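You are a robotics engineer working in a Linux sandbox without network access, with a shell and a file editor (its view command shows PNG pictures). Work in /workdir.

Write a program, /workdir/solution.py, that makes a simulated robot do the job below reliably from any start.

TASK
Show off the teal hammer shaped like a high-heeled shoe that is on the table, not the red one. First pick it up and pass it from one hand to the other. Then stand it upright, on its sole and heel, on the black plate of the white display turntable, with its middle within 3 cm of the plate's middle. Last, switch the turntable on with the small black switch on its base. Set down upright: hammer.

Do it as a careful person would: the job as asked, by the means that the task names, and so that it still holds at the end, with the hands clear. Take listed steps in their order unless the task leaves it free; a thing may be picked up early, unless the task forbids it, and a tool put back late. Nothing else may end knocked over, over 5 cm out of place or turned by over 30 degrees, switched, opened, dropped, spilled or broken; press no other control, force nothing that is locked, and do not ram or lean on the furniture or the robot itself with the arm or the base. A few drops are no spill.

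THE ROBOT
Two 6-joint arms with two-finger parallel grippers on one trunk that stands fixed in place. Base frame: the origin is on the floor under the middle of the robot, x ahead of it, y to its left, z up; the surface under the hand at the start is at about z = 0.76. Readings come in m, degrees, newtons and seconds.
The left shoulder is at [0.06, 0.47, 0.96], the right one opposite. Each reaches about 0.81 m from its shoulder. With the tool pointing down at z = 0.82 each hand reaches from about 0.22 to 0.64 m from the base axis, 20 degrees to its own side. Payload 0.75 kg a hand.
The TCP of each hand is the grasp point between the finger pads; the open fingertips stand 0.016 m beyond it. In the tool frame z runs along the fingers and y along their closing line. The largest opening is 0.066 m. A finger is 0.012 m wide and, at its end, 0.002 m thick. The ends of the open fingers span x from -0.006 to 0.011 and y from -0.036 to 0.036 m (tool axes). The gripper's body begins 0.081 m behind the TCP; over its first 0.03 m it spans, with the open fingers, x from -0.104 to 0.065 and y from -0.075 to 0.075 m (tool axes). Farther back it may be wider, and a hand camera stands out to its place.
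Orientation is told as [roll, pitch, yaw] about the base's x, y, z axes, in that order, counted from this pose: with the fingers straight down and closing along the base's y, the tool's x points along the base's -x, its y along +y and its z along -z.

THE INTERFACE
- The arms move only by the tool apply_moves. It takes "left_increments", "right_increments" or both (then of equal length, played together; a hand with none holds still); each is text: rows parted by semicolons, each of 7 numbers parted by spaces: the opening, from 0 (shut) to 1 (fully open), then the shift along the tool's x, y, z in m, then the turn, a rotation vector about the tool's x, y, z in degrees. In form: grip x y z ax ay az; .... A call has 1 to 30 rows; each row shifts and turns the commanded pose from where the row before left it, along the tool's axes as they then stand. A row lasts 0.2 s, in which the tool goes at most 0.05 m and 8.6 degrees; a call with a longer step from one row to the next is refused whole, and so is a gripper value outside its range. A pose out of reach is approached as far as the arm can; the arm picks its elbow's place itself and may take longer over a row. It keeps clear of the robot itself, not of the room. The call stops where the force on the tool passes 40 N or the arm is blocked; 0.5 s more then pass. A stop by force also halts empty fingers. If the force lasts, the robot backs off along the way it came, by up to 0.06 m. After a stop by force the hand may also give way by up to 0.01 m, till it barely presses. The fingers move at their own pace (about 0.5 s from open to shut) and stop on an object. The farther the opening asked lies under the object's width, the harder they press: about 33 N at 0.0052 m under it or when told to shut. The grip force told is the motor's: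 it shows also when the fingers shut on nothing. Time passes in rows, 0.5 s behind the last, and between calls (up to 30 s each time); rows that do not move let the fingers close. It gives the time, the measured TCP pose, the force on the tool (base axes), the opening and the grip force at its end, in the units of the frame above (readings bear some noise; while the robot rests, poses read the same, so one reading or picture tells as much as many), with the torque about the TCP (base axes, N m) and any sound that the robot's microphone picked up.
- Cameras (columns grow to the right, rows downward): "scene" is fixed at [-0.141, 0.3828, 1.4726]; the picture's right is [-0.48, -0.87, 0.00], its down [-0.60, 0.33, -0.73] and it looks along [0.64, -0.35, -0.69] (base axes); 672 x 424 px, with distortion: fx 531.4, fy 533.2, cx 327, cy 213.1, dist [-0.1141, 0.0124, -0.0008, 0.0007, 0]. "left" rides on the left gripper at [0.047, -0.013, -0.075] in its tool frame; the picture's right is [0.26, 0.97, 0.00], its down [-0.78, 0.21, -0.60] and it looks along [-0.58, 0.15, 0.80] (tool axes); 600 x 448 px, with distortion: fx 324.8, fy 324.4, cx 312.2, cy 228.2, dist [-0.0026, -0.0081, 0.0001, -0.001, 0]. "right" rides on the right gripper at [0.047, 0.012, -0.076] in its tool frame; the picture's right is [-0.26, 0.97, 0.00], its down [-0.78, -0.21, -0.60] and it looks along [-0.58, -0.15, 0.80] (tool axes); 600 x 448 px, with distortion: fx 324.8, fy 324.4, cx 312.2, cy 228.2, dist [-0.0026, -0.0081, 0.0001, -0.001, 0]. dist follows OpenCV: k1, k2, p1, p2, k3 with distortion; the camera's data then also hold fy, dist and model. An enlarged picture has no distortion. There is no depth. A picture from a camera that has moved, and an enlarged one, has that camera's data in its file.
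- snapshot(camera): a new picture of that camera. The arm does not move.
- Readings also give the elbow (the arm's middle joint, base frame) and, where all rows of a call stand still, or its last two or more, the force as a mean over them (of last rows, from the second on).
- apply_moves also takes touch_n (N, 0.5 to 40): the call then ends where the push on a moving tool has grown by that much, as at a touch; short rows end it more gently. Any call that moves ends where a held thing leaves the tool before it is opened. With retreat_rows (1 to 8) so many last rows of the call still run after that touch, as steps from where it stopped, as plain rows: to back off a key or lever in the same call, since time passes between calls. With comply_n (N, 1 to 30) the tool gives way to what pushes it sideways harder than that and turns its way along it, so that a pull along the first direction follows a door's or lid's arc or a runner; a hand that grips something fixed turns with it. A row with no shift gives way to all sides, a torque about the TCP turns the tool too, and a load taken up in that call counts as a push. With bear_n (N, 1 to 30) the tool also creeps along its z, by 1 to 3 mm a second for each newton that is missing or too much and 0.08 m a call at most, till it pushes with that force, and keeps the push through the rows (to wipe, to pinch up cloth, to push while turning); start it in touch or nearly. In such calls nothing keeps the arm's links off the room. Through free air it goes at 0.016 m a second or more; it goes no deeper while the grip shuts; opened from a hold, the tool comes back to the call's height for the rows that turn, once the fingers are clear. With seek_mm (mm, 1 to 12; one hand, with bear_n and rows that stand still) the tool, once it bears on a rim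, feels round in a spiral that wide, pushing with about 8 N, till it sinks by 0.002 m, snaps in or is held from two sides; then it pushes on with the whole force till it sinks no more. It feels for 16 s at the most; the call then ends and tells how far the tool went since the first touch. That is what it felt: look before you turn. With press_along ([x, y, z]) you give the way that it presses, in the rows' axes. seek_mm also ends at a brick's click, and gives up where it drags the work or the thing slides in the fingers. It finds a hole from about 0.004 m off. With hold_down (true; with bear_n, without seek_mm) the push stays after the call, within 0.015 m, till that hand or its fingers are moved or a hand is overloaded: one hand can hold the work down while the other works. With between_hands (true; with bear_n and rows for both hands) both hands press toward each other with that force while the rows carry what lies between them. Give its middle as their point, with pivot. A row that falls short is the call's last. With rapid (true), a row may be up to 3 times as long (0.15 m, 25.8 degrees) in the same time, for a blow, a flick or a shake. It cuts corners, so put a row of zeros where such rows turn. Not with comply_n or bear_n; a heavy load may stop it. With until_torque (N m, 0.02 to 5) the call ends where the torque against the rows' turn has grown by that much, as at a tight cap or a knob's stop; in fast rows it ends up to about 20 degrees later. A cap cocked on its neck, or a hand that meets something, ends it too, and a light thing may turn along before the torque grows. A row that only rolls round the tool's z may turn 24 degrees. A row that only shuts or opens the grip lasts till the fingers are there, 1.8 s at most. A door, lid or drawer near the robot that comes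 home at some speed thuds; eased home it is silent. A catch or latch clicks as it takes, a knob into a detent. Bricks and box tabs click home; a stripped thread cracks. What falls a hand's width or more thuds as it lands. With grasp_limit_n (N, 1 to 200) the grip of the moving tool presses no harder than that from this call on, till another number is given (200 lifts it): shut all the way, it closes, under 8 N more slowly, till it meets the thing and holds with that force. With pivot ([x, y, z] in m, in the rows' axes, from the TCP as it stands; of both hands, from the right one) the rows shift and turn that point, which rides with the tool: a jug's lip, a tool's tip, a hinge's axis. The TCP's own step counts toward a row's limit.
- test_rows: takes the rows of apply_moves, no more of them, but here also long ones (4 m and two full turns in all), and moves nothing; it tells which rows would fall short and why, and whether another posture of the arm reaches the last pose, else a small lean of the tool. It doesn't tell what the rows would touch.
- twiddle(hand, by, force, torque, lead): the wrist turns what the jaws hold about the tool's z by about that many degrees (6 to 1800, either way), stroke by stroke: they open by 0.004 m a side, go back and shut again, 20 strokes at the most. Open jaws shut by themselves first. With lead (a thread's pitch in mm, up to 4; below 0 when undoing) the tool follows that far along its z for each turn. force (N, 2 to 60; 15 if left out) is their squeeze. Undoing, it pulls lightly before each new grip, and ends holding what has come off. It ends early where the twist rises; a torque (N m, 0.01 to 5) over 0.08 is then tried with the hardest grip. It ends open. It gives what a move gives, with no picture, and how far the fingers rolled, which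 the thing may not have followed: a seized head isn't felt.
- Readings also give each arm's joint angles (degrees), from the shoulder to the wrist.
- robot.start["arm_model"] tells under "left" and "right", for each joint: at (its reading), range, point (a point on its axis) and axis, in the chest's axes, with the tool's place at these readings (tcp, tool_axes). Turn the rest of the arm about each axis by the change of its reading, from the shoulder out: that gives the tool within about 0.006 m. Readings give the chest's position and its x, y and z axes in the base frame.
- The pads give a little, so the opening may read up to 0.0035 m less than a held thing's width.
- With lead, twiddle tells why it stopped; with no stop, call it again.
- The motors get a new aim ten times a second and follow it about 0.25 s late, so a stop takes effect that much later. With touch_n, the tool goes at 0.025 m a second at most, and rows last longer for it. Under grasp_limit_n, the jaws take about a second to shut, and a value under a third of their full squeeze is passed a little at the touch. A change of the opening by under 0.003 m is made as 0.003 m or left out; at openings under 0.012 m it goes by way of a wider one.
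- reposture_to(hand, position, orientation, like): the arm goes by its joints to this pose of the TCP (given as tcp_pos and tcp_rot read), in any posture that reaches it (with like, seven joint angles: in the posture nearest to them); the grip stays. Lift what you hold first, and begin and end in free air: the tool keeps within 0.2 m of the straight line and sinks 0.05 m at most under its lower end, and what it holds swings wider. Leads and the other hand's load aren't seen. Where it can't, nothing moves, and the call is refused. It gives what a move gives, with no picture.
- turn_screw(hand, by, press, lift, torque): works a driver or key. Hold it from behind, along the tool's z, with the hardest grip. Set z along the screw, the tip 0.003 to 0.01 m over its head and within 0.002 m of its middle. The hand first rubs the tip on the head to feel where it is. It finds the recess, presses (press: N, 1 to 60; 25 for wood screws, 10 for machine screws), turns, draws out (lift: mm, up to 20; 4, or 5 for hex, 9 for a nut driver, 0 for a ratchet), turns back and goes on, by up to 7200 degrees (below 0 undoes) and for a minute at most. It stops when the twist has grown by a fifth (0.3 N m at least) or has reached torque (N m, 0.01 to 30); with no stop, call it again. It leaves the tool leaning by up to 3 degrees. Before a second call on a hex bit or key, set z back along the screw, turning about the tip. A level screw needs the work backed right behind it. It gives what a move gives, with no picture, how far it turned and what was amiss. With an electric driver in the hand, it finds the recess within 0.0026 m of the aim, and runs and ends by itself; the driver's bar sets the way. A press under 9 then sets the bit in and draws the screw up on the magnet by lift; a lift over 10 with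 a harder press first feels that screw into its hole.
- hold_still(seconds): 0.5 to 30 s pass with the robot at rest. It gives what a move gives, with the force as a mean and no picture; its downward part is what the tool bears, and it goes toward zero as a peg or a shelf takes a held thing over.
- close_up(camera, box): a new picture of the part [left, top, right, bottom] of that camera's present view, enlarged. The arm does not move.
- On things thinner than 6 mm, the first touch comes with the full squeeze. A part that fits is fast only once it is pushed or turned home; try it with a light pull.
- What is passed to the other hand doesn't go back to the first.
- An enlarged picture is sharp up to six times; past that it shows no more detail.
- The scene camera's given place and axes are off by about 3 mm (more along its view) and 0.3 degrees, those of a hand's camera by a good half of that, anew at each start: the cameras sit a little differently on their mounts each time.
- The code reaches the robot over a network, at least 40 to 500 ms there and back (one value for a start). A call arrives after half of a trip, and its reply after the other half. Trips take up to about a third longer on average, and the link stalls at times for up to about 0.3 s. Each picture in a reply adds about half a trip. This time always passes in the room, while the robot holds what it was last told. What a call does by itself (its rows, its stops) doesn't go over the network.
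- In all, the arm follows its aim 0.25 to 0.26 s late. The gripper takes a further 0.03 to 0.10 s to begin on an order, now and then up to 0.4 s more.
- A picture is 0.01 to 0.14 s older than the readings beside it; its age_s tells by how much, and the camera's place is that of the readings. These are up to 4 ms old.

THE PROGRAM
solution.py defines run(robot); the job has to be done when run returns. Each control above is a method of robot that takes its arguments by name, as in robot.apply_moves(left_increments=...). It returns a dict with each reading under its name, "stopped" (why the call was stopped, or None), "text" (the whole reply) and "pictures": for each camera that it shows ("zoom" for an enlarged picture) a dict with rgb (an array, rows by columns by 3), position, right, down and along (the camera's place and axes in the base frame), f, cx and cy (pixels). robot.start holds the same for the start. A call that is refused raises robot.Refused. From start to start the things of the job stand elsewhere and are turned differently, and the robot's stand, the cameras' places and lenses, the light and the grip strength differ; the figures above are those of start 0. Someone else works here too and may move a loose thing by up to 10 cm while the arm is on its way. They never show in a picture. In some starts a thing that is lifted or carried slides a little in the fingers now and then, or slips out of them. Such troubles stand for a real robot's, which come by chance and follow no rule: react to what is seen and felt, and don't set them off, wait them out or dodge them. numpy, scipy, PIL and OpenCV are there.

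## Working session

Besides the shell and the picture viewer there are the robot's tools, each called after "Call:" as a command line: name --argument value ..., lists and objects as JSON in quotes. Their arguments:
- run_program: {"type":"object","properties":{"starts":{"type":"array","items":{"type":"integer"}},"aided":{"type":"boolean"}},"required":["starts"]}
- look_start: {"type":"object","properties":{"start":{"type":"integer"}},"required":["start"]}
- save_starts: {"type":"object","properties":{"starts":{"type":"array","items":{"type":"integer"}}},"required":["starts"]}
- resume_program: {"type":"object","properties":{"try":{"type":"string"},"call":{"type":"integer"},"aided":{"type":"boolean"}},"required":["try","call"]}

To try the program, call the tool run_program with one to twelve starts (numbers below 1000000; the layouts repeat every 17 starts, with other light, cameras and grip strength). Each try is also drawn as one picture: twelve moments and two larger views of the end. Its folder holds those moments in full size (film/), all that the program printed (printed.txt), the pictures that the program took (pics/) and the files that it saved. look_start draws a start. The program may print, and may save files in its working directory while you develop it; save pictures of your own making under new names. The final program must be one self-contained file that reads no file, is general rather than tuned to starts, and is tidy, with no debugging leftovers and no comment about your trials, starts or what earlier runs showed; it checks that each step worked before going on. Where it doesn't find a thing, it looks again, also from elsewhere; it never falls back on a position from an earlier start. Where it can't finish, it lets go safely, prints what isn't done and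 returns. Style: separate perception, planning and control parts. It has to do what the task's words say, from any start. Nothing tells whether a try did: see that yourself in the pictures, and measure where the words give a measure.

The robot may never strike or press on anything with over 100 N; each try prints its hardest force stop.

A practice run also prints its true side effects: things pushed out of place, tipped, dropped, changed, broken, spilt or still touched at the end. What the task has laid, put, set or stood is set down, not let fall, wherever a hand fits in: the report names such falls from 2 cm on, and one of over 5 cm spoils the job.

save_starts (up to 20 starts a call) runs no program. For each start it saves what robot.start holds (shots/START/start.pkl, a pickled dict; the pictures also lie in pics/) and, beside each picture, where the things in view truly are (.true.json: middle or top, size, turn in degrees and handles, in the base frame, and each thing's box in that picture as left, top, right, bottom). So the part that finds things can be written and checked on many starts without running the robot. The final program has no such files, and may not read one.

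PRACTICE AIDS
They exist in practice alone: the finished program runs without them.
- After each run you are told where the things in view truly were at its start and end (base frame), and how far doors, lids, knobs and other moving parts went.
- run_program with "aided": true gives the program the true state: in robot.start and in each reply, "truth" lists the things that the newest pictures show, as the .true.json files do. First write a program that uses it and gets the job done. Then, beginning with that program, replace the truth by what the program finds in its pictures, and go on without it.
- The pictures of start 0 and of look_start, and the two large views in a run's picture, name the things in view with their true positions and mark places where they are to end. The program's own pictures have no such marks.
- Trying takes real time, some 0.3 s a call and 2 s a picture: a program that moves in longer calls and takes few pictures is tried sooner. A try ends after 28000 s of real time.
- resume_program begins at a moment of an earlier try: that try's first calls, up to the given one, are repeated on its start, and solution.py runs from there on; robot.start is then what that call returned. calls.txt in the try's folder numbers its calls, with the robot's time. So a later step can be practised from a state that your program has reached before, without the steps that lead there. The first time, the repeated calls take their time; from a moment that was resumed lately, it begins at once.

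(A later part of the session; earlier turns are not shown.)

Call:
run_program --starts '[612,613,614,615,616,617,618,619,620,621,622,623]' --aided false

```text
start 612: the program ran to its end; ended at 93 s after 78 calls; force stops 0; side effects: none; picture: runs/030_start612/film.png
truly, at the start (base frame, m): shoe hammer middle [0.384, 0.336, 0.798], turned 0.0 degrees; turntable top top [0.47, 0.1, 0.801], turned 180.0 degrees; turntable switch middle [0.375, 0.101, 0.784], turned to -10.0 degrees (shut -10.0, open 10.0); turntable plate middle [0.47, 0.1, 0.797], turned to 0.0 degrees (shut 0.0, open 360.0); display turntable middle [0.45, 0.1, 0.776], turned 180.0 degrees; shoe hammer middle [0.435, -0.24, 0.798], turned 0.0 degrees
truly, at the end (base frame, m): shoe hammer middle [0.479, 0.088, 0.839], turned -54.0 degrees; turntable top top [0.47, 0.1, 0.801], turned 57.0 degrees; turntable switch middle [0.375, 0.1, 0.784], turned to 10.0 degrees (shut -10.0, open 10.0); shoe hammer middle [0.435, -0.24, 0.798], turned 0.0 degrees; stock box lid middle [0.4, -0.426, 0.815], turned -89.0 degrees; stock box middle [0.4, -0.426, 0.79], turned -89.0 degrees; turntable plate middle [0.47, 0.1, 0.797], turned to 237.4 degrees (shut 0.0, open 360.0); display turntable middle [0.45, 0.1, 0.776], turned 180.0 degrees
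truly, parts that move: turntable switch turns from -10 (shut) to 10 (open) degrees: -10 at the start, -10 to 10 on the way, 10 at the end; turntable plate turns from 0 (shut) to 360 (open) degrees: 0 at the start, 0 to 237.4 on the way, 237.4 at the end
The shoe has been passed and stands on the turning plate.

start 613: the program ran to its end; ended at 121 s after 79 calls; force stops 0; side effects: none; picture: runs/030_start613/film.png
truly, at the start (base frame, m): shoe hammer middle [0.474, 0.321, 0.798], turned 0.0 degrees; turntable top top [0.47, 0.05, 0.801], turned 180.0 degrees; turntable switch middle [0.375, 0.051, 0.784], turned to -10.0 degrees (shut -10.0, open 10.0); turntable plate middle [0.47, 0.05, 0.797], turned to 0.0 degrees (shut 0.0, open 360.0); display turntable middle [0.45, 0.05, 0.776], turned 180.0 degrees; shoe hammer middle [0.435, -0.293, 0.798], turned 0.0 degrees
truly, at the end (base frame, m): shoe hammer middle [0.485, 0.054, 0.839], turned 31.0 degrees; turntable top top [0.47, 0.051, 0.801], turned 133.0 degrees; turntable switch middle [0.375, 0.051, 0.784], turned to 10.0 degrees (shut -10.0, open 10.0); shoe hammer middle [0.435, -0.293, 0.798], turned 0.0 degrees; stock box lid middle [0.4, -0.476, 0.815], turned -89.0 degrees; stock box middle [0.4, -0.476, 0.79], turned -89.0 degrees; turntable plate middle [0.47, 0.051, 0.797], turned to 313.8 degrees (shut 0.0, open 360.0); display turntable middle [0.45, 0.051, 0.776], turned 179.0 degrees
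truly, parts that move: turntable switch turns from -10 (shut) to 10 (open) degrees: -10 at the start, -10 to 10 on the way, 10 at the end; turntable plate turns from 0 (shut) to 360 (open) degrees: 0 at the start, 0 to 313.8 on the way, 313.8 at the end
The shoe has been passed and stands on the turning plate.

start 614: the program ran to its end; ended at 92 s after 76 calls; force stops 0; side effects: none; picture: runs/030_start614/film.png
truly, at the start (base frame, m): shoe hammer middle [0.399, 0.331, 0.798], turned 0.0 degrees; turntable top top [0.47, 0.15, 0.801], turned 180.0 degrees; turntable switch middle [0.375, 0.151, 0.784], turned to -10.0 degrees (shut -10.0, open 10.0); turntable plate middle [0.47, 0.15, 0.797], turned to 0.0 degrees (shut 0.0, open 360.0); shoe hammer middle [0.487, -0.11, 0.798], turned 0.0 degrees; display turntable middle [0.45, 0.15, 0.776], turned 180.0 degrees; stock box lid middle [0.4, -0.376, 0.815], turned -89.0 degrees
truly, at the end (base frame, m): shoe hammer middle [0.477, 0.135, 0.839], turned -72.0 degrees; turntable top top [0.471, 0.15, 0.801], turned 48.0 degrees; turntable switch middle [0.376, 0.149, 0.784], turned to 10.0 degrees (shut -10.0, open 10.0); stock box lid middle [0.4, -0.376, 0.815], turned -89.0 degrees; stock box middle [0.4, -0.376, 0.79], turned -89.0 degrees; turntable plate middle [0.471, 0.15, 0.797], turned to 228.0 degrees (shut 0.0, open 360.0); shoe hammer middle [0.487, -0.11, 0.798], turned 0.0 degrees; display turntable middle [0.451, 0.15, 0.776], turned -180.0 degrees
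truly, parts that move: turntable switch turns from -10 (shut) to 10 (open) degrees: -10 at the start, -10 to 10 on the way, 10 at the end; turntable plate turns from 0 (shut) to 360 (open) degrees: 0 at the start, 0 to 228 on the way, 228 at the end
The shoe has been passed and stands on the turning plate.

start 615: the program ran to its end; ended at 83 s after 76 calls; force stops 0; side effects: none; picture: runs/030_start615/film.png
truly, at the start (base frame, m): shoe hammer middle [0.48, 0.321, 0.798], turned 0.0 degrees; turntable top top [0.47, 0.1, 0.801], turned 180.0 degrees; turntable switch middle [0.375, 0.101, 0.784], turned to -10.0 degrees (shut -10.0, open 10.0); turntable plate middle [0.47, 0.1, 0.797], turned to 0.0 degrees (shut 0.0, open 360.0); display turntable middle [0.45, 0.1, 0.776], turned 180.0 degrees; shoe hammer middle [0.435, -0.197, 0.798], turned 0.0 degrees; stock box lid middle [0.52, 0.795, 0.815], turned -98.0 degrees; stock box middle [0.52, 0.795, 0.79], turned -98.0 degrees
truly, at the end (base frame, m): shoe hammer middle [0.473, 0.085, 0.839], turned -79.0 degrees; turntable top top [0.471, 0.1, 0.801], turned 42.0 degrees; turntable switch middle [0.376, 0.099, 0.784], turned to 10.0 degrees (shut -10.0, open 10.0); stock box lid middle [0.4, -0.426, 0.815], turned -89.0 degrees; shoe hammer middle [0.435, -0.197, 0.798], turned 0.0 degrees; stock box middle [0.4, -0.426, 0.79], turned -89.0 degrees; turntable plate middle [0.471, 0.1, 0.797], turned to 221.7 degrees (shut 0.0, open 360.0); display turntable middle [0.451, 0.1, 0.776], turned 180.0 degrees
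truly, parts that move: turntable switch turns from -10 (shut) to 10 (open) degrees: -10 at the start, -10 to 10 on the way, 10 at the end; turntable plate turns from 0 (shut) to 360 (open) degrees: 0 at the start, 0 to 221.7 on the way, 221.7 at the end
The shoe has been passed and stands on the turning plate.

start 616: the program ran to its end; ended at 129 s after 92 calls; force stops 0; side effects: none; picture: runs/030_start616/film.png
truly, at the start (base frame, m): shoe hammer middle [0.509, 0.363, 0.798], turned 0.0 degrees; turntable top top [0.47, 0.05, 0.801], turned 180.0 degrees; turntable switch middle [0.375, 0.051, 0.784], turned to -10.0 degrees (shut -10.0, open 10.0); turntable plate middle [0.47, 0.05, 0.797], turned to 0.0 degrees (shut 0.0, open 360.0); display turntable middle [0.45, 0.05, 0.776], turned 180.0 degrees; shoe hammer middle [0.488, -0.21, 0.798], turned 0.0 degrees; stock box lid middle [0.52, 0.745, 0.815], turned -98.0 degrees; stock box middle [0.52, 0.745, 0.79], turned -98.0 degrees
truly, at the end (base frame, m): shoe hammer middle [0.485, 0.049, 0.839], turned 3.0 degrees; turntable top top [0.47, 0.051, 0.801], turned 114.0 degrees; turntable switch middle [0.375, 0.052, 0.784], turned to 10.0 degrees (shut -10.0, open 10.0); stock box lid middle [0.4, -0.476, 0.815], turned -89.0 degrees; shoe hammer middle [0.488, -0.21, 0.798], turned 0.0 degrees; stock box middle [0.4, -0.476, 0.79], turned -89.0 degrees; turntable plate middle [0.47, 0.051, 0.797], turned to 295.1 degrees (shut 0.0, open 360.0); display turntable middle [0.45, 0.051, 0.776], turned 179.0 degrees
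truly, parts that move: turntable switch turns from -10 (shut) to 10 (open) degrees: -10 at the start, -10 to 10 on the way, 10 at the end; turntable plate turns from 0 (shut) to 360 (open) degrees: 0 at the start, 0 to 295.1 on the way, 295.1 at the end
Trouble: the shoe isn't seen where it was.
The shoe has been passed and stands on the turning plate.

start 617: the program ran to its end; ended at 87 s after 75 calls; force stops 0; side effects: none; picture: runs/030_start617/film.png
truly, at the start (base frame, m): shoe hammer middle [0.391, 0.238, 0.798], turned 0.0 degrees; turntable top top [0.47, 0.1, 0.801], turned 180.0 degrees; turntable switch middle [0.375, 0.101, 0.784], turned to -10.0 degrees (shut -10.0, open 10.0); turntable plate middle [0.47, 0.1, 0.797], turned to 0.0 degrees (shut 0.0, open 360.0); display turntable middle [0.45, 0.1, 0.776], turned 180.0 degrees; shoe hammer middle [0.489, -0.16, 0.798], turned 0.0 degrees; stock box lid middle [0.4, -0.426, 0.815], turned -89.0 degrees
truly, at the end (base frame, m): shoe hammer middle [0.473, 0.087, 0.839], turned -75.0 degrees; turntable top top [0.47, 0.101, 0.801], turned 45.0 degrees; turntable switch middle [0.375, 0.101, 0.784], turned to 10.0 degrees (shut -10.0, open 10.0); stock box lid middle [0.4, -0.426, 0.815], turned -89.0 degrees; stock box middle [0.4, -0.426, 0.79], turned -89.0 degrees; shoe hammer middle [0.489, -0.16, 0.798], turned 0.0 degrees; turntable plate middle [0.47, 0.101, 0.797], turned to 226.1 degrees (shut 0.0, open 360.0); display turntable middle [0.45, 0.101, 0.776], turned 179.0 degrees
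truly, parts that move: turntable switch turns from -10 (shut) to 10 (open) degrees: -10 at the start, -10 to 10 on the way, 10 at the end; turntable plate turns from 0 (shut) to 360 (open) degrees: 0 at the start, 0 to 226.1 on the way, 226.1 at the end
The shoe has been passed and stands on the turning plate.

start 618: the program ran to its end; ended at 94 s after 75 calls; force stops 0; side effects: none; picture: runs/030_start618/film.png
truly, at the start (base frame, m): shoe hammer middle [0.394, 0.372, 0.798], turned 0.0 degrees; turntable top top [0.47, 0.05, 0.801], turned 180.0 degrees; turntable switch middle [0.375, 0.051, 0.784], turned to -10.0 degrees (shut -10.0, open 10.0); turntable plate middle [0.47, 0.05, 0.797], turned to 0.0 degrees (shut 0.0, open 360.0); display turntable middle [0.45, 0.05, 0.776], turned 180.0 degrees; shoe hammer middle [0.326, -0.21, 0.798], turned 0.0 degrees
truly, at the end (base frame, m): shoe hammer middle [0.483, 0.045, 0.839], turned -18.0 degrees; turntable top top [0.47, 0.051, 0.801], turned 83.0 degrees; turntable switch middle [0.375, 0.051, 0.784], turned to 10.0 degrees (shut -10.0, open 10.0); shoe hammer middle [0.326, -0.21, 0.798], turned 0.0 degrees; stock box lid middle [0.4, -0.476, 0.815], turned -89.0 degrees; stock box middle [0.4, -0.476, 0.79], turned -89.0 degrees; turntable plate middle [0.47, 0.051, 0.797], turned to 263.8 degrees (shut 0.0, open 360.0); display turntable middle [0.45, 0.051, 0.776], turned 179.0 degrees
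truly, parts that move: turntable switch turns from -10 (shut) to 10 (open) degrees: -10 at the start, -10 to 10 on the way, 10 at the end; turntable plate turns from 0 (shut) to 360 (open) degrees: 0 at the start, 0 to 263.8 on the way, 263.8 at the end
The shoe has been passed and stands on the turning plate.

start 619: the program ran to its end; ended at 137 s after 86 calls; force stops 0; side effects: none; picture: runs/030_start619/film.png
truly, at the start (base frame, m): shoe hammer middle [0.503, 0.266, 0.798], turned 0.0 degrees; turntable top top [0.52, 0.05, 0.801], turned 180.0 degrees; turntable switch middle [0.425, 0.051, 0.784], turned to -10.0 degrees (shut -10.0, open 10.0); turntable plate middle [0.52, 0.05, 0.797], turned to 0.0 degrees (shut 0.0, open 360.0); display turntable middle [0.5, 0.05, 0.776], turned 180.0 degrees; shoe hammer middle [0.485, -0.277, 0.798], turned 0.0 degrees
truly, at the end (base frame, m): shoe hammer middle [0.531, 0.056, 0.839], turned 31.0 degrees; turntable top top [0.519, 0.051, 0.801], turned 141.0 degrees; turntable switch middle [0.424, 0.052, 0.784], turned to 10.0 degrees (shut -10.0, open 10.0); shoe hammer middle [0.485, -0.277, 0.798], turned 0.0 degrees; stock box lid middle [0.45, -0.476, 0.815], turned -89.0 degrees; stock box middle [0.45, -0.476, 0.79], turned -89.0 degrees; turntable plate middle [0.519, 0.051, 0.797], turned to 322.1 degrees (shut 0.0, open 360.0); display turntable middle [0.499, 0.051, 0.776], turned 179.0 degrees
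truly, parts that move: turntable switch turns from -10 (shut) to 10 (open) degrees: -10 at the start, -10 to 10 on the way, 10 at the end; turntable plate turns from 0 (shut) to 360 (open) degrees: 0 at the start, -0.1 to 322.1 on the way, 322.1 at the end
Trouble: the shoe isn't seen where it was.
The shoe has been passed and stands on the turning plate.

start 620: the program ran to its end; ended at 85 s after 76 calls; force stops 0; side effects: none; picture: runs/030_start620/film.png
truly, at the start (base frame, m): shoe hammer middle [0.369, 0.334, 0.798], turned 0.0 degrees; turntable top top [0.47, 0.05, 0.801], turned 180.0 degrees; turntable switch middle [0.375, 0.051, 0.784], turned to -10.0 degrees (shut -10.0, open 10.0); turntable plate middle [0.47, 0.05, 0.797], turned to 0.0 degrees (shut 0.0, open 360.0); display turntable middle [0.45, 0.05, 0.776], turned 180.0 degrees; shoe hammer middle [0.372, -0.21, 0.798], turned 0.0 degrees
truly, at the end (base frame, m): shoe hammer middle [0.481, 0.039, 0.839], turned -44.0 degrees; turntable top top [0.469, 0.051, 0.801], turned 57.0 degrees; turntable switch middle [0.374, 0.052, 0.784], turned to 10.0 degrees (shut -10.0, open 10.0); shoe hammer middle [0.372, -0.21, 0.798], turned 0.0 degrees; stock box lid middle [0.4, -0.476, 0.815], turned -89.0 degrees; stock box middle [0.4, -0.476, 0.79], turned -89.0 degrees; turntable plate middle [0.469, 0.051, 0.797], turned to 237.6 degrees (shut 0.0, open 360.0); display turntable middle [0.449, 0.051, 0.776], turned 179.0 degrees
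truly, parts that move: turntable switch turns from -10 (shut) to 10 (open) degrees: -10 at the start, -10 to 10 on the way, 10 at the end; turntable plate turns from 0 (shut) to 360 (open) degrees: 0 at the start, 0 to 237.6 on the way, 237.6 at the end
The shoe has been passed and stands on the turning plate.

start 621: the program ran to its end; ended at 99 s after 77 calls; force stops 0; side effects: none; picture: runs/030_start621/film.png
truly, at the start (base frame, m): shoe hammer middle [0.394, 0.186, 0.798], turned 0.0 degrees; turntable top top [0.47, 0.05, 0.801], turned 180.0 degrees; turntable switch middle [0.375, 0.051, 0.784], turned to -10.0 degrees (shut -10.0, open 10.0); shoe hammer middle [0.397, -0.21, 0.798], turned 0.0 degrees; turntable plate middle [0.47, 0.05, 0.797], turned to 0.0 degrees (shut 0.0, open 360.0); display turntable middle [0.45, 0.05, 0.776], turned 180.0 degrees
truly, at the end (base frame, m): shoe hammer middle [0.484, 0.045, 0.839], turned -19.0 degrees; turntable top top [0.47, 0.051, 0.801], turned 82.0 degrees; turntable switch middle [0.375, 0.052, 0.784], turned to 10.0 degrees (shut -10.0, open 10.0); shoe hammer middle [0.397, -0.21, 0.798], turned 0.0 degrees; stock box lid middle [0.4, -0.476, 0.815], turned -89.0 degrees; stock box middle [0.4, -0.476, 0.79], turned -89.0 degrees; turntable plate middle [0.47, 0.051, 0.797], turned to 263.2 degrees (shut 0.0, open 360.0); display turntable middle [0.45, 0.051, 0.776], turned 179.0 degrees
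truly, parts that move: turntable switch turns from -10 (shut) to 10 (open) degrees: -10 at the start, -10 to 10 on the way, 10 at the end; turntable plate turns from 0 (shut) to 360 (open) degrees: 0 at the start, -0.1 to 263.2 on the way, 263.2 at the end
The shoe has been passed and stands on the turning plate.

start 622: the program ran to its end; ended at 82 s after 76 calls; force stops 0; side effects: none; picture: runs/030_start622/film.png
truly, at the start (base frame, m): shoe hammer middle [0.424, 0.227, 0.798], turned 0.0 degrees; turntable top top [0.47, 0.05, 0.801], turned 180.0 degrees; turntable switch middle [0.375, 0.051, 0.784], turned to -10.0 degrees (shut -10.0, open 10.0); turntable plate middle [0.47, 0.05, 0.797], turned to 0.0 degrees (shut 0.0, open 360.0); display turntable middle [0.45, 0.05, 0.776], turned 180.0 degrees; shoe hammer middle [0.435, -0.281, 0.798], turned 0.0 degrees; stock box lid middle [0.52, 0.745, 0.815], turned -98.0 degrees
truly, at the end (base frame, m): shoe hammer middle [0.477, 0.039, 0.839], turned -60.0 degrees; turntable top top [0.469, 0.051, 0.801], turned 40.0 degrees; turntable switch middle [0.374, 0.052, 0.784], turned to 10.0 degrees (shut -10.0, open 10.0); shoe hammer middle [0.435, -0.281, 0.798], turned 0.0 degrees; stock box lid middle [0.4, -0.476, 0.815], turned -89.0 degrees; stock box middle [0.4, -0.476, 0.79], turned -89.0 degrees; turntable plate middle [0.469, 0.051, 0.797], turned to 220.9 degrees (shut 0.0, open 360.0); display turntable middle [0.449, 0.051, 0.776], turned 179.0 degrees
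truly, parts that move: turntable switch turns from -10 (shut) to 10 (open) degrees: -10 at the start, -10 to 10 on the way, 10 at the end; turntable plate turns from 0 (shut) to 360 (open) degrees: 0 at the start, 0 to 220.9 on the way, 220.9 at the end
The shoe has been passed and stands on the turning plate.

start 623: the program ran to its end; ended at 99 s after 89 calls; force stops 0; side effects: none; picture: runs/030_start623/film.png
truly, at the start (base frame, m): shoe hammer middle [0.462, 0.32, 0.798], turned 0.0 degrees; turntable top top [0.47, 0.05, 0.801], turned 180.0 degrees; turntable switch middle [0.375, 0.051, 0.784], turned to -10.0 degrees (shut -10.0, open 10.0); shoe hammer middle [0.435, -0.128, 0.798], turned 0.0 degrees; turntable plate middle [0.47, 0.05, 0.797], turned to 0.0 degrees (shut 0.0, open 360.0); display turntable middle [0.45, 0.05, 0.776], turned 180.0 degrees; stock box lid middle [0.52, 0.745, 0.815], turned -98.0 degrees; stock box middle [0.52, 0.745, 0.79], turned -98.0 degrees
truly, at the end (base frame, m): shoe hammer middle [0.478, 0.037, 0.839], turned -50.0 degrees; turntable top top [0.47, 0.051, 0.801], turned 50.0 degrees; turntable switch middle [0.375, 0.051, 0.784], turned to 10.0 degrees (shut -10.0, open 10.0); stock box lid middle [0.4, -0.476, 0.815], turned -89.0 degrees; shoe hammer middle [0.435, -0.128, 0.798], turned 0.0 degrees; stock box middle [0.4, -0.476, 0.79], turned -89.0 degrees; turntable plate middle [0.47, 0.051, 0.797], turned to 231.0 degrees (shut 0.0, open 360.0); display turntable middle [0.45, 0.051, 0.776], turned 179.0 degrees
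truly, parts that move: turntable switch turns from -10 (shut) to 10 (open) degrees: -10 at the start, -10 to 10 on the way, 10 at the end; turntable plate turns from 0 (shut) to 360 (open) degrees: 0 at the start, 0 to 231 on the way, 231 at the end
Trouble: the shoe isn't seen where it was.
The shoe has been passed and stands on the turning plate.
```

Call:
run_program --starts '[624,625,626,627,628,726,727,728,729,730,721,716]' --aided false

```text
start 624: the program ran to its end; ended at 85 s after 76 calls; force stops 0; side effects: none; picture: runs/031_start624/film.png
truly, at the start (base frame, m): shoe hammer middle [0.526, 0.269, 0.798], turned 0.0 degrees; turntable top top [0.47, 0.05, 0.801], turned 180.0 degrees; turntable switch middle [0.375, 0.051, 0.784], turned to -10.0 degrees (shut -10.0, open 10.0); shoe hammer middle [0.435, -0.112, 0.798], turned 0.0 degrees; turntable plate middle [0.47, 0.05, 0.797], turned to 0.0 degrees (shut 0.0, open 360.0); display turntable middle [0.45, 0.05, 0.776], turned 180.0 degrees; stock box lid middle [0.52, 0.745, 0.815], turned -98.0 degrees; stock box middle [0.52, 0.745, 0.79], turned -98.0 degrees; stock box lid middle [0.4, -0.476, 0.815], turned -89.0 degrees
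truly, at the end (base frame, m): shoe hammer middle [0.479, 0.042, 0.839], turned -42.0 degrees; turntable top top [0.47, 0.051, 0.801], turned 48.0 degrees; turntable switch middle [0.375, 0.051, 0.784], turned to 10.0 degrees (shut -10.0, open 10.0); stock box lid middle [0.4, -0.476, 0.815], turned -89.0 degrees; shoe hammer middle [0.435, -0.112, 0.798], turned 0.0 degrees; stock box middle [0.4, -0.476, 0.79], turned -89.0 degrees; turntable plate middle [0.47, 0.051, 0.797], turned to 228.9 degrees (shut 0.0, open 360.0); display turntable middle [0.45, 0.051, 0.776], turned 179.0 degrees
truly, parts that move: turntable switch turns from -10 (shut) to 10 (open) degrees: -10 at the start, -10 to 10 on the way, 10 at the end; turntable plate turns from 0 (shut) to 360 (open) degrees: 0 at the start, 0 to 228.9 on the way, 228.9 at the end
The shoe has been passed and stands on the turning plate.

start 625: the program ran to its end; ended at 87 s after 78 calls; force stops 0; side effects: none; picture: runs/031_start625/film.png
truly, at the start (base frame, m): shoe hammer middle [0.481, 0.278, 0.798], turned 0.0 degrees; turntable top top [0.47, 0.05, 0.801], turned 180.0 degrees; turntable switch middle [0.375, 0.051, 0.784], turned to -10.0 degrees (shut -10.0, open 10.0); turntable plate middle [0.47, 0.05, 0.797], turned to 0.0 degrees (shut 0.0, open 360.0); display turntable middle [0.45, 0.05, 0.776], turned 180.0 degrees; shoe hammer middle [0.435, -0.239, 0.798], turned 0.0 degrees
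truly, at the end (base frame, m): shoe hammer middle [0.481, 0.04, 0.839], turned -42.0 degrees; turntable top top [0.47, 0.05, 0.801], turned 59.0 degrees; turntable switch middle [0.375, 0.051, 0.784], turned to 10.0 degrees (shut -10.0, open 10.0); shoe hammer middle [0.435, -0.239, 0.798], turned 0.0 degrees; stock box lid middle [0.4, -0.476, 0.815], turned -89.0 degrees; stock box middle [0.4, -0.476, 0.79], turned -89.0 degrees; turntable plate middle [0.47, 0.05, 0.797], turned to 239.5 degrees (shut 0.0, open 360.0); display turntable middle [0.45, 0.051, 0.776], turned 179.0 degrees
truly, parts that move: turntable switch turns from -10 (shut) to 10 (open) degrees: -10 at the start, -10 to 10 on the way, 10 at the end; turntable plate turns from 0 (shut) to 360 (open) degrees: 0 at the start, 0 to 239.5 on the way, 239.5 at the end
The shoe has been passed and stands on the turning plate.

start 626: the program ran to its end; ended at 99 s after 78 calls; force stops 0; side effects: none; picture: runs/031_start626/film.png
truly, at the start (base frame, m): shoe hammer middle [0.482, 0.227, 0.798], turned 0.0 degrees; turntable top top [0.47, 0.1, 0.801], turned 180.0 degrees; turntable switch middle [0.375, 0.101, 0.784], turned to -10.0 degrees (shut -10.0, open 10.0); shoe hammer middle [0.435, -0.198, 0.798], turned 0.0 degrees; turntable plate middle [0.47, 0.1, 0.797], turned to 0.0 degrees (shut 0.0, open 360.0); display turntable middle [0.45, 0.1, 0.776], turned 180.0 degrees; stock box lid middle [0.4, -0.426, 0.815], turned -89.0 degrees; stock box middle [0.4, -0.426, 0.79], turned -89.0 degrees
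truly, at the end (base frame, m): shoe hammer middle [0.48, 0.09, 0.839], turned -44.0 degrees; turntable top top [0.47, 0.101, 0.801], turned 76.0 degrees; turntable switch middle [0.375, 0.101, 0.784], turned to 10.0 degrees (shut -10.0, open 10.0); stock box lid middle [0.4, -0.426, 0.815], turned -89.0 degrees; shoe hammer middle [0.435, -0.198, 0.798], turned 0.0 degrees; stock box middle [0.4, -0.426, 0.79], turned -89.0 degrees; turntable plate middle [0.47, 0.101, 0.797], turned to 257.0 degrees (shut 0.0, open 360.0); display turntable middle [0.45, 0.101, 0.776], turned 179.0 degrees
truly, parts that move: turntable switch turns from -10 (shut) to 10 (open) degrees: -10 at the start, -10 to 10 on the way, 10 at the end; turntable plate turns from 0 (shut) to 360 (open) degrees: 0 at the start, 0 to 257 on the way, 257 at the end
The shoe has been passed and stands on the turning plate.

start 627: the program ran to its end; ended at 95 s after 87 calls; force stops 0; side effects: none; picture: runs/031_start627/film.png
truly, at the start (base frame, m): shoe hammer middle [0.437, 0.18, 0.798], turned 0.0 degrees; turntable top top [0.47, 0.05, 0.801], turned 180.0 degrees; turntable switch middle [0.375, 0.051, 0.784], turned to -10.0 degrees (shut -10.0, open 10.0); shoe hammer middle [0.435, -0.166, 0.798], turned 0.0 degrees; turntable plate middle [0.47, 0.05, 0.797], turned to 0.0 degrees (shut 0.0, open 360.0); display turntable middle [0.45, 0.05, 0.776], turned 180.0 degrees; stock box lid middle [0.52, 0.745, 0.815], turned -98.0 degrees
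truly, at the end (base frame, m): shoe hammer middle [0.474, 0.035, 0.839], turned -66.0 degrees; turntable top top [0.469, 0.051, 0.801], turned 34.0 degrees; turntable switch middle [0.374, 0.051, 0.784], turned to 10.0 degrees (shut -10.0, open 10.0); stock box lid middle [0.4, -0.476, 0.815], turned -89.0 degrees; shoe hammer middle [0.435, -0.166, 0.798], turned 0.0 degrees; stock box middle [0.4, -0.476, 0.79], turned -89.0 degrees; turntable plate middle [0.469, 0.051, 0.797], turned to 215.2 degrees (shut 0.0, open 360.0); display turntable middle [0.449, 0.051, 0.776], turned 179.0 degrees
truly, parts that move: turntable switch turns from -10 (shut) to 10 (open) degrees: -10 at the start, -10 to 10 on the way, 10 at the end; turntable plate turns from 0 (shut) to 360 (open) degrees: 0 at the start, -0.1 to 215.2 on the way, 215.2 at the end
Trouble: the shoe isn't seen where it was.
The shoe has been passed and stands on the turning plate.

start 628: the program ran to its end; ended at 80 s after 75 calls; force stops 0; side effects: none; picture: runs/031_start628/film.png
truly, at the start (base frame, m): shoe hammer middle [0.347, 0.387, 0.798], turned 0.0 degrees; turntable top top [0.47, 0.05, 0.801], turned 180.0 degrees; turntable switch middle [0.375, 0.051, 0.784], turned to -10.0 degrees (shut -10.0, open 10.0); turntable plate middle [0.47, 0.05, 0.797], turned to 0.0 degrees (shut 0.0, open 360.0); display turntable middle [0.45, 0.05, 0.776], turned 180.0 degrees; shoe hammer middle [0.435, -0.177, 0.798], turned 0.0 degrees
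truly, at the end (base frame, m): shoe hammer middle [0.476, 0.036, 0.839], turned -55.0 degrees; turntable top top [0.469, 0.051, 0.801], turned 46.0 degrees; turntable switch middle [0.374, 0.052, 0.784], turned to 10.0 degrees (shut -10.0, open 10.0); shoe hammer middle [0.435, -0.177, 0.798], turned 0.0 degrees; stock box lid middle [0.4, -0.476, 0.815], turned -89.0 degrees; stock box middle [0.4, -0.476, 0.79], turned -89.0 degrees; turntable plate middle [0.469, 0.051, 0.797], turned to 227.2 degrees (shut 0.0, open 360.0); display turntable middle [0.449, 0.051, 0.776], turned 179.0 degrees
truly, parts that move: turntable switch turns from -10 (shut) to 10 (open) degrees: -10 at the start, -10 to 10 on the way, 10 at the end; turntable plate turns from 0 (shut) to 360 (open) degrees: 0 at the start, 0 to 227.2 on the way, 227.2 at the end
The shoe has been passed and stands on the turning plate.

start 726: the program ran to its end; ended at 93 s after 79 calls; force stops 0; side effects: none; picture: runs/031_start726/film.png
truly, at the start (base frame, m): shoe hammer middle [0.526, 0.269, 0.798], turned 0.0 degrees; turntable top top [0.47, 0.05, 0.801], turned 180.0 degrees; turntable switch middle [0.375, 0.051, 0.784], turned to -10.0 degrees (shut -10.0, open 10.0); shoe hammer middle [0.435, -0.112, 0.798], turned 0.0 degrees; turntable plate middle [0.47, 0.05, 0.797], turned to 0.0 degrees (shut 0.0, open 360.0); display turntable middle [0.45, 0.05, 0.776], turned 180.0 degrees; stock box lid middle [0.4, -0.476, 0.815], turned -89.0 degrees; stock box middle [0.4, -0.476, 0.79], turned -89.0 degrees
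truly, at the end (base frame, m): shoe hammer middle [0.48, 0.042, 0.839], turned -40.0 degrees; turntable top top [0.47, 0.051, 0.801], turned 60.0 degrees; turntable switch middle [0.375, 0.051, 0.784], turned to 10.0 degrees (shut -10.0, open 10.0); stock box lid middle [0.4, -0.476, 0.815], turned -89.0 degrees; shoe hammer middle [0.435, -0.112, 0.798], turned 0.0 degrees; stock box middle [0.4, -0.476, 0.79], turned -89.0 degrees; turntable plate middle [0.47, 0.051, 0.797], turned to 240.7 degrees (shut 0.0, open 360.0); display turntable middle [0.45, 0.051, 0.776], turned 179.0 degrees
truly, parts that move: turntable switch turns from -10 (shut) to 10 (open) degrees: -10 at the start, -10 to 10 on the way, 10 at the end; turntable plate turns from 0 (shut) to 360 (open) degrees: 0 at the start, 0 to 240.7 on the way, 240.7 at the end
The shoe has been passed and stands on the turning plate.

start 727: the program ran to its end; ended at 100 s after 76 calls; force stops 0; side effects: none; picture: runs/031_start727/film.png
truly, at the start (base frame, m): shoe hammer middle [0.481, 0.278, 0.798], turned 0.0 degrees; turntable top top [0.47, 0.05, 0.801], turned 180.0 degrees; turntable switch middle [0.375, 0.051, 0.784], turned to -10.0 degrees (shut -10.0, open 10.0); turntable plate middle [0.47, 0.05, 0.797], turned to 0.0 degrees (shut 0.0, open 360.0); display turntable middle [0.45, 0.05, 0.776], turned 180.0 degrees; shoe hammer middle [0.435, -0.239, 0.798], turned 0.0 degrees
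truly, at the end (base frame, m): shoe hammer middle [0.485, 0.046, 0.839], turned -3.0 degrees; turntable top top [0.47, 0.051, 0.801], turned 87.0 degrees; turntable switch middle [0.375, 0.052, 0.784], turned to 10.0 degrees (shut -10.0, open 10.0); shoe hammer middle [0.435, -0.239, 0.798], turned 0.0 degrees; stock box lid middle [0.4, -0.476, 0.815], turned -89.0 degrees; stock box middle [0.4, -0.476, 0.79], turned -89.0 degrees; turntable plate middle [0.47, 0.051, 0.797], turned to 268.0 degrees (shut 0.0, open 360.0); display turntable middle [0.45, 0.051, 0.776], turned 179.0 degrees
truly, parts that move: turntable switch turns from -10 (shut) to 10 (open) degrees: -10 at the start, -10 to 10 on the way, 10 at the end; turntable plate turns from 0 (shut) to 360 (open) degrees: 0 at the start, -0.3 to 268 on the way, 268 at the end
The shoe has been passed and stands on the turning plate.

start 728: the program ran to its end; ended at 91 s after 81 calls; force stops 0; side effects: none; picture: runs/031_start728/film.png
truly, at the start (base frame, m): shoe hammer middle [0.482, 0.227, 0.798], turned 0.0 degrees; turntable top top [0.47, 0.1, 0.801], turned 180.0 degrees; turntable switch middle [0.375, 0.101, 0.784], turned to -10.0 degrees (shut -10.0, open 10.0); turntable plate middle [0.47, 0.1, 0.797], turned to 0.0 degrees (shut 0.0, open 360.0); display turntable middle [0.45, 0.1, 0.776], turned 180.0 degrees; shoe hammer middle [0.435, -0.198, 0.798], turned 0.0 degrees; stock box lid middle [0.4, -0.426, 0.815], turned -89.0 degrees
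truly, at the end (base frame, m): shoe hammer middle [0.471, 0.085, 0.839], turned -78.0 degrees; turntable top top [0.47, 0.101, 0.801], turned 42.0 degrees; turntable switch middle [0.375, 0.101, 0.784], turned to 10.0 degrees (shut -10.0, open 10.0); stock box lid middle [0.4, -0.426, 0.815], turned -89.0 degrees; shoe hammer middle [0.435, -0.198, 0.798], turned 0.0 degrees; stock box middle [0.4, -0.426, 0.79], turned -89.0 degrees; turntable plate middle [0.47, 0.101, 0.797], turned to 222.6 degrees (shut 0.0, open 360.0); display turntable middle [0.45, 0.101, 0.776], turned 179.0 degrees
truly, parts that move: turntable switch turns from -10 (shut) to 10 (open) degrees: -10 at the start, -10 to 10 on the way, 10 at the end; turntable plate turns from 0 (shut) to 360 (open) degrees: 0 at the start, 0 to 222.6 on the way, 222.6 at the end
The shoe has been passed and stands on the turning plate.

start 729: the program ran to its end; ended at 82 s after 76 calls; force stops 0; side effects: none; picture: runs/031_start729/film.png
truly, at the start (base frame, m): shoe hammer middle [0.437, 0.18, 0.798], turned 0.0 degrees; turntable top top [0.47, 0.05, 0.801], turned 180.0 degrees; turntable switch middle [0.375, 0.051, 0.784], turned to -10.0 degrees (shut -10.0, open 10.0); shoe hammer middle [0.435, -0.166, 0.798], turned 0.0 degrees; turntable plate middle [0.47, 0.05, 0.797], turned to 0.0 degrees (shut 0.0, open 360.0); display turntable middle [0.45, 0.05, 0.776], turned 180.0 degrees
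truly, at the end (base frame, m): shoe hammer middle [0.476, 0.037, 0.839], turned -51.0 degrees; turntable top top [0.47, 0.051, 0.801], turned 51.0 degrees; turntable switch middle [0.375, 0.051, 0.784], turned to 10.0 degrees (shut -10.0, open 10.0); stock box lid middle [0.4, -0.476, 0.815], turned -89.0 degrees; shoe hammer middle [0.435, -0.166, 0.798], turned 0.0 degrees; stock box middle [0.4, -0.476, 0.79], turned -89.0 degrees; turntable plate middle [0.47, 0.051, 0.797], turned to 232.1 degrees (shut 0.0, open 360.0); display turntable middle [0.45, 0.051, 0.776], turned 179.0 degrees
truly, parts that move: turntable switch turns from -10 (shut) to 10 (open) degrees: -10 at the start, -10 to 10 on the way, 10 at the end; turntable plate turns from 0 (shut) to 360 (open) degrees: 0 at the start, 0 to 232.1 on the way, 232.1 at the end
The shoe has been passed and stands on the turning plate.

start 730: the program ran to its end; ended at 92 s after 75 calls; force stops 0; side effects: none; picture: runs/031_start730/film.png
truly, at the start (base frame, m): shoe hammer middle [0.347, 0.387, 0.798], turned 0.0 degrees; turntable top top [0.47, 0.05, 0.801], turned 180.0 degrees; turntable switch middle [0.375, 0.051, 0.784], turned to -10.0 degrees (shut -10.0, open 10.0); turntable plate middle [0.47, 0.05, 0.797], turned to 0.0 degrees (shut 0.0, open 360.0); display turntable middle [0.45, 0.05, 0.776], turned 180.0 degrees; shoe hammer middle [0.435, -0.177, 0.798], turned 0.0 degrees; stock box lid middle [0.52, 0.745, 0.815], turned -98.0 degrees
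truly, at the end (base frame, m): shoe hammer middle [0.48, 0.046, 0.839], turned -23.0 degrees; turntable top top [0.47, 0.051, 0.801], turned 79.0 degrees; turntable switch middle [0.375, 0.051, 0.784], turned to 10.0 degrees (shut -10.0, open 10.0); shoe hammer middle [0.435, -0.177, 0.798], turned 0.0 degrees; stock box lid middle [0.4, -0.476, 0.815], turned -89.0 degrees; stock box middle [0.4, -0.476, 0.79], turned -89.0 degrees; turntable plate middle [0.47, 0.051, 0.797], turned to 259.5 degrees (shut 0.0, open 360.0); display turntable middle [0.45, 0.051, 0.776], turned 179.0 degrees
truly, parts that move: turntable switch turns from -10 (shut) to 10 (open) degrees: -10 at the start, -10 to 10 on the way, 10 at the end; turntable plate turns from 0 (shut) to 360 (open) degrees: 0 at the start, 0 to 259.5 on the way, 259.5 at the end
The shoe has been passed and stands on the turning plate.

start 721: the program ran to its end; ended at 88 s after 79 calls; force stops 0; side effects: none; picture: runs/031_start721/film.png
truly, at the start (base frame, m): shoe hammer middle [0.503, 0.266, 0.798], turned 0.0 degrees; turntable top top [0.52, 0.05, 0.801], turned 180.0 degrees; turntable switch middle [0.425, 0.051, 0.784], turned to -10.0 degrees (shut -10.0, open 10.0); turntable plate middle [0.52, 0.05, 0.797], turned to 0.0 degrees (shut 0.0, open 360.0); display turntable middle [0.5, 0.05, 0.776], turned 180.0 degrees; shoe hammer middle [0.485, -0.277, 0.798], turned 0.0 degrees
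truly, at the end (base frame, m): shoe hammer middle [0.529, 0.04, 0.839], turned -45.0 degrees; turntable top top [0.52, 0.051, 0.801], turned 64.0 degrees; turntable switch middle [0.425, 0.051, 0.784], turned to 10.0 degrees (shut -10.0, open 10.0); shoe hammer middle [0.485, -0.277, 0.798], turned 0.0 degrees; stock box lid middle [0.45, -0.476, 0.815], turned -89.0 degrees; stock box middle [0.45, -0.476, 0.79], turned -89.0 degrees; turntable plate middle [0.52, 0.051, 0.797], turned to 245.1 degrees (shut 0.0, open 360.0); display turntable middle [0.5, 0.051, 0.776], turned 179.0 degrees
truly, parts that move: turntable switch turns from -10 (shut) to 10 (open) degrees: -10 at the start, -10 to 10 on the way, 10 at the end; turntable plate turns from 0 (shut) to 360 (open) degrees: 0 at the start, -0.6 to 245.1 on the way, 245.1 at the end
The shoe has been passed and stands on the turning plate.

start 716: the program ran to its end; ended at 91 s after 76 calls; force stops 0; side effects: none; picture: runs/031_start716/film.png
truly, at the start (base frame, m): shoe hammer middle [0.399, 0.331, 0.798], turned 0.0 degrees; turntable top top [0.47, 0.15, 0.801], turned 180.0 degrees; turntable switch middle [0.375, 0.151, 0.784], turned to -10.0 degrees (shut -10.0, open 10.0); shoe hammer middle [0.487, -0.11, 0.798], turned 0.0 degrees; turntable plate middle [0.47, 0.15, 0.797], turned to 0.0 degrees (shut 0.0, open 360.0); display turntable middle [0.45, 0.15, 0.776], turned 180.0 degrees; stock box lid middle [0.4, -0.376, 0.815], turned -89.0 degrees; stock box middle [0.4, -0.376, 0.79], turned -89.0 degrees
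truly, at the end (base frame, m): shoe hammer middle [0.473, 0.137, 0.839], turned -75.0 degrees; turntable top top [0.47, 0.151, 0.801], turned 45.0 degrees; turntable switch middle [0.375, 0.151, 0.784], turned to 10.0 degrees (shut -10.0, open 10.0); stock box lid middle [0.4, -0.376, 0.815], turned -89.0 degrees; stock box middle [0.4, -0.376, 0.79], turned -89.0 degrees; turntable plate middle [0.47, 0.151, 0.797], turned to 225.5 degrees (shut 0.0, open 360.0); display turntable middle [0.45, 0.151, 0.776], turned 179.0 degrees; shoe hammer middle [0.487, -0.11, 0.798], turned 0.0 degrees
truly, parts that move: turntable switch turns from -10 (shut) to 10 (open) degrees: -10 at the start, -10 to 10 on the way, 10 at the end; turntable plate turns from 0 (shut) to 360 (open) degrees: 0 at the start, 0 to 225.5 on the way, 225.5 at the end
The shoe has been passed and stands on the turning plate.
```

View /workdir/runs/031_start721/film.png

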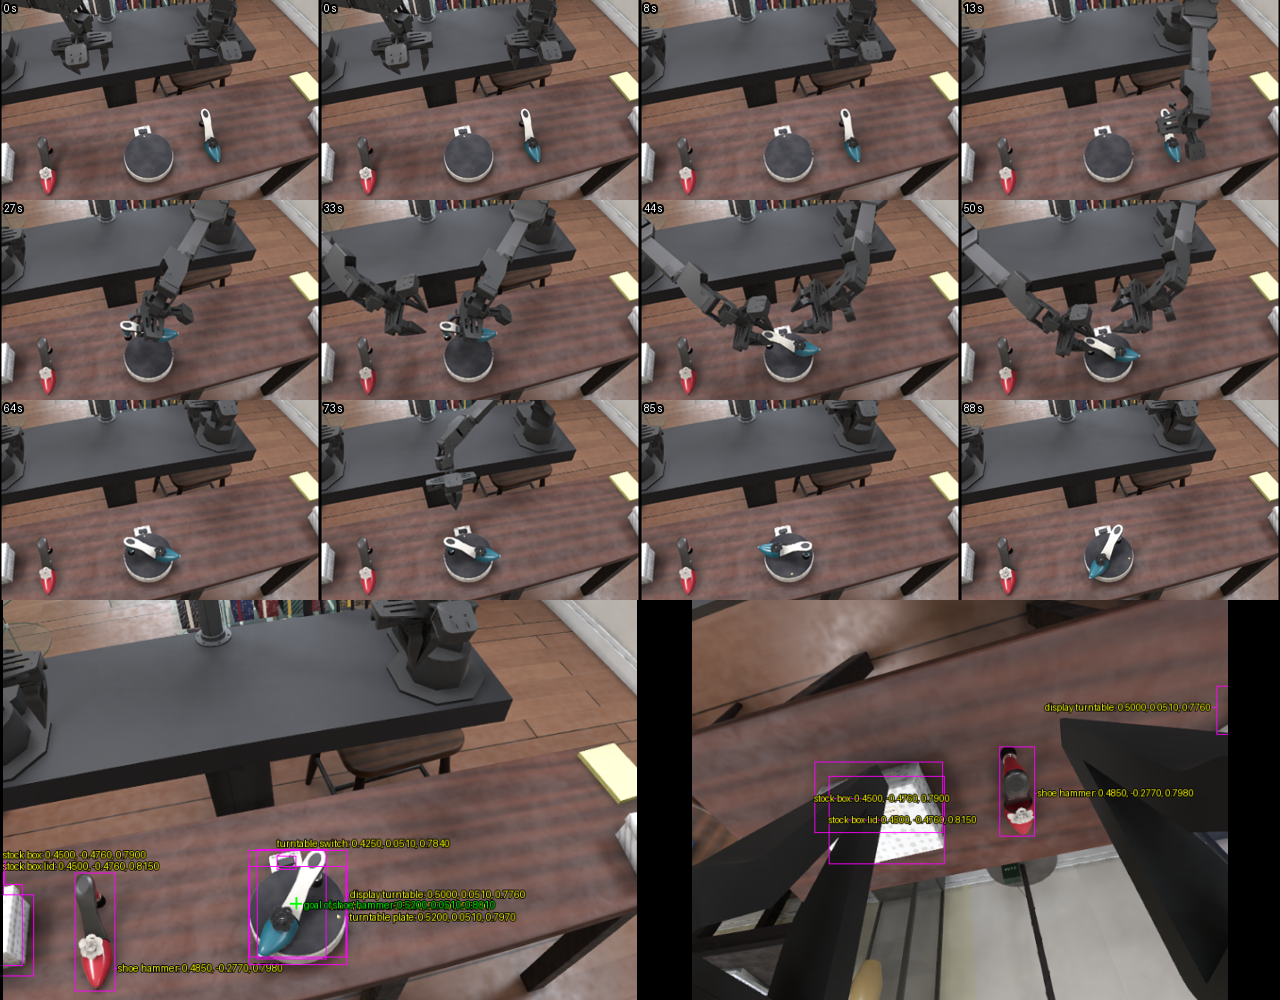

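```bash
cd /workdir && cp solution.py old/solution_031.py; md5sum solution.py runs/030_start612/solution.py runs/031_start716/solution.py; cat runs/03[01]_*/printed.txt | sort | uniq -c; python3 - <<'E'
import numpy as np, glob
from PIL import Image
ends=[(.479,.088,.47,.1),(.485,.054,.47,.051),(.477,.135,.471,.15),(.473,.085,.471,.1),(.485,.049,.47,.051),(.473,.087,.47,.101),(.483,.045,.47,.051),(.531,.056,.519,.051),(.481,.039,.469,.051),(.484,.045,.47,.051),(.477,.039,.469,.051),(.478,.037,.47,.051),
(.479,.042,.47,.051),(.481,.04,.47,.05),(.48,.09,.47,.101),(.474,.035,.469,.051),(.476,.036,.469,.051),(.48,.042,.47,.051),(.485,.046,.47,.051),(.471,.085,.47,.101),(.476,.037,.47,.051),(.48,.046,.47,.051),(.529,.04,.52,.051),(.473,.137,.47,.151)]
d=[np.hypot(a-c,b-e)*100 for a,b,c,e in ends]; print(len(d),round(min(d),2),round(max(d),2))
fs=[sorted(glob.glob(r+'/film/*.png'))[-1] for r in sorted(glob.glob('runs/03[01]_*'))]
im=Image.new('RGB',(320*6,200*4))
for i,f in enumerate(fs): im.paste(Image.open(f).resize((320,200),Image.LANCZOS),((i%6)*320,(i//6)*200))
im.save('/tmp/ends.png')
E
```

```text
fabde747cafd91d480cd352015a9b2d4  solution.py
fabde747cafd91d480cd352015a9b2d4  runs/030_start612/solution.py
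fabde747cafd91d480cd352015a9b2d4  runs/031_start716/solution.py
     24 The shoe has been passed and stands on the turning plate.
      4 Trouble: the shoe isn't seen where it was.
24 1.12 1.7
```

View /tmp/ends.png

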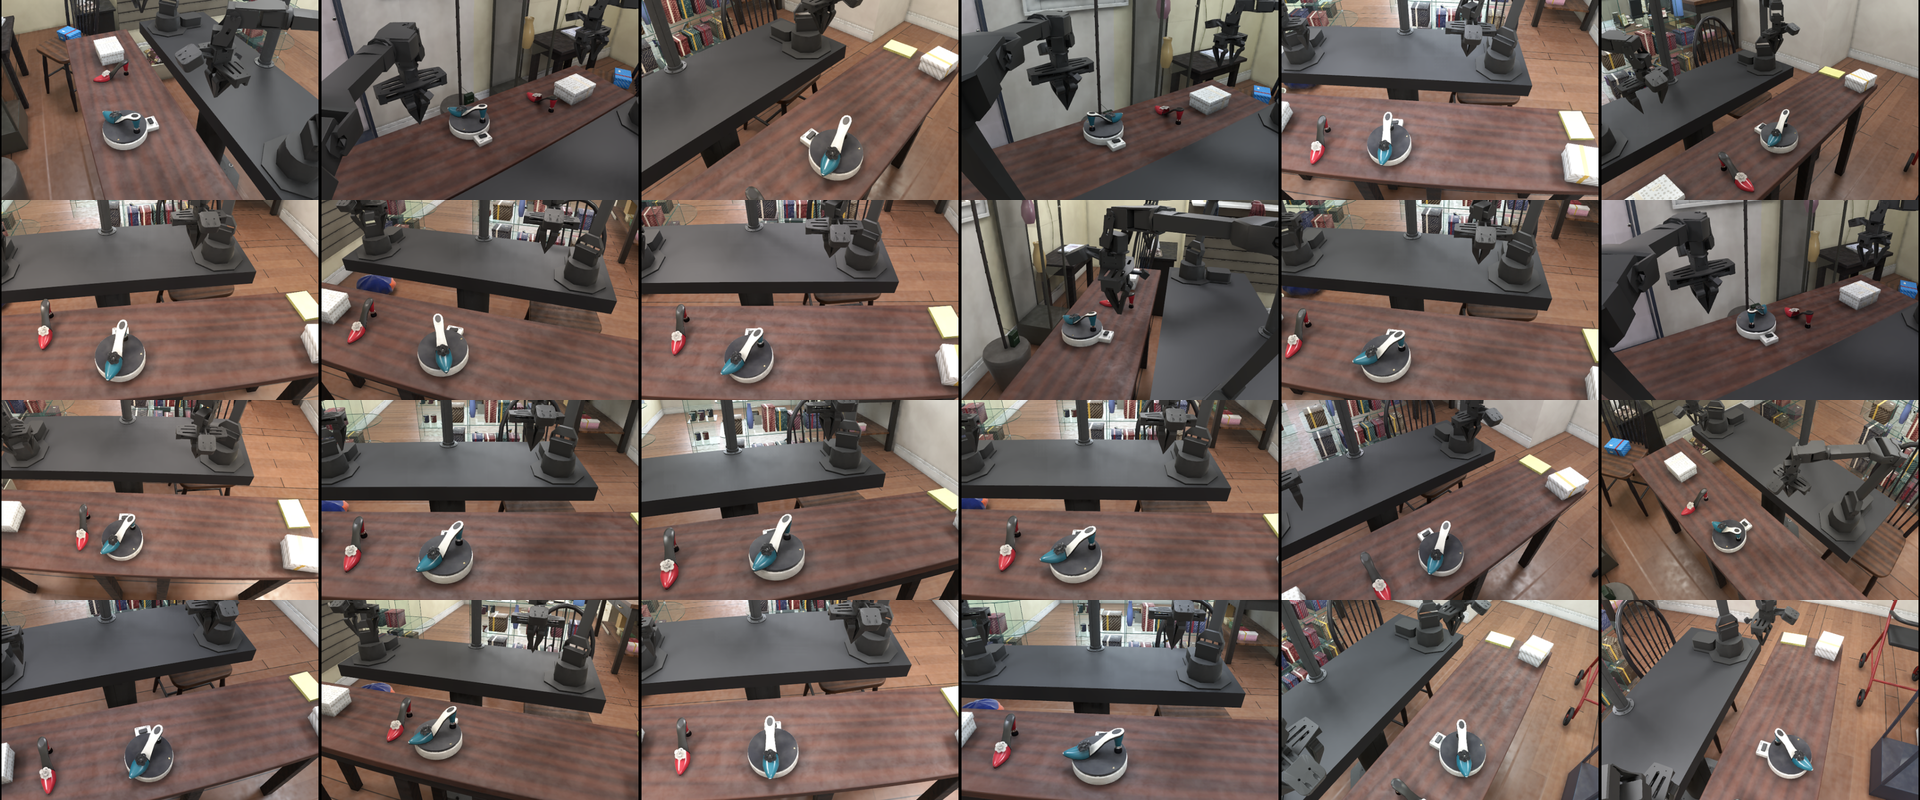

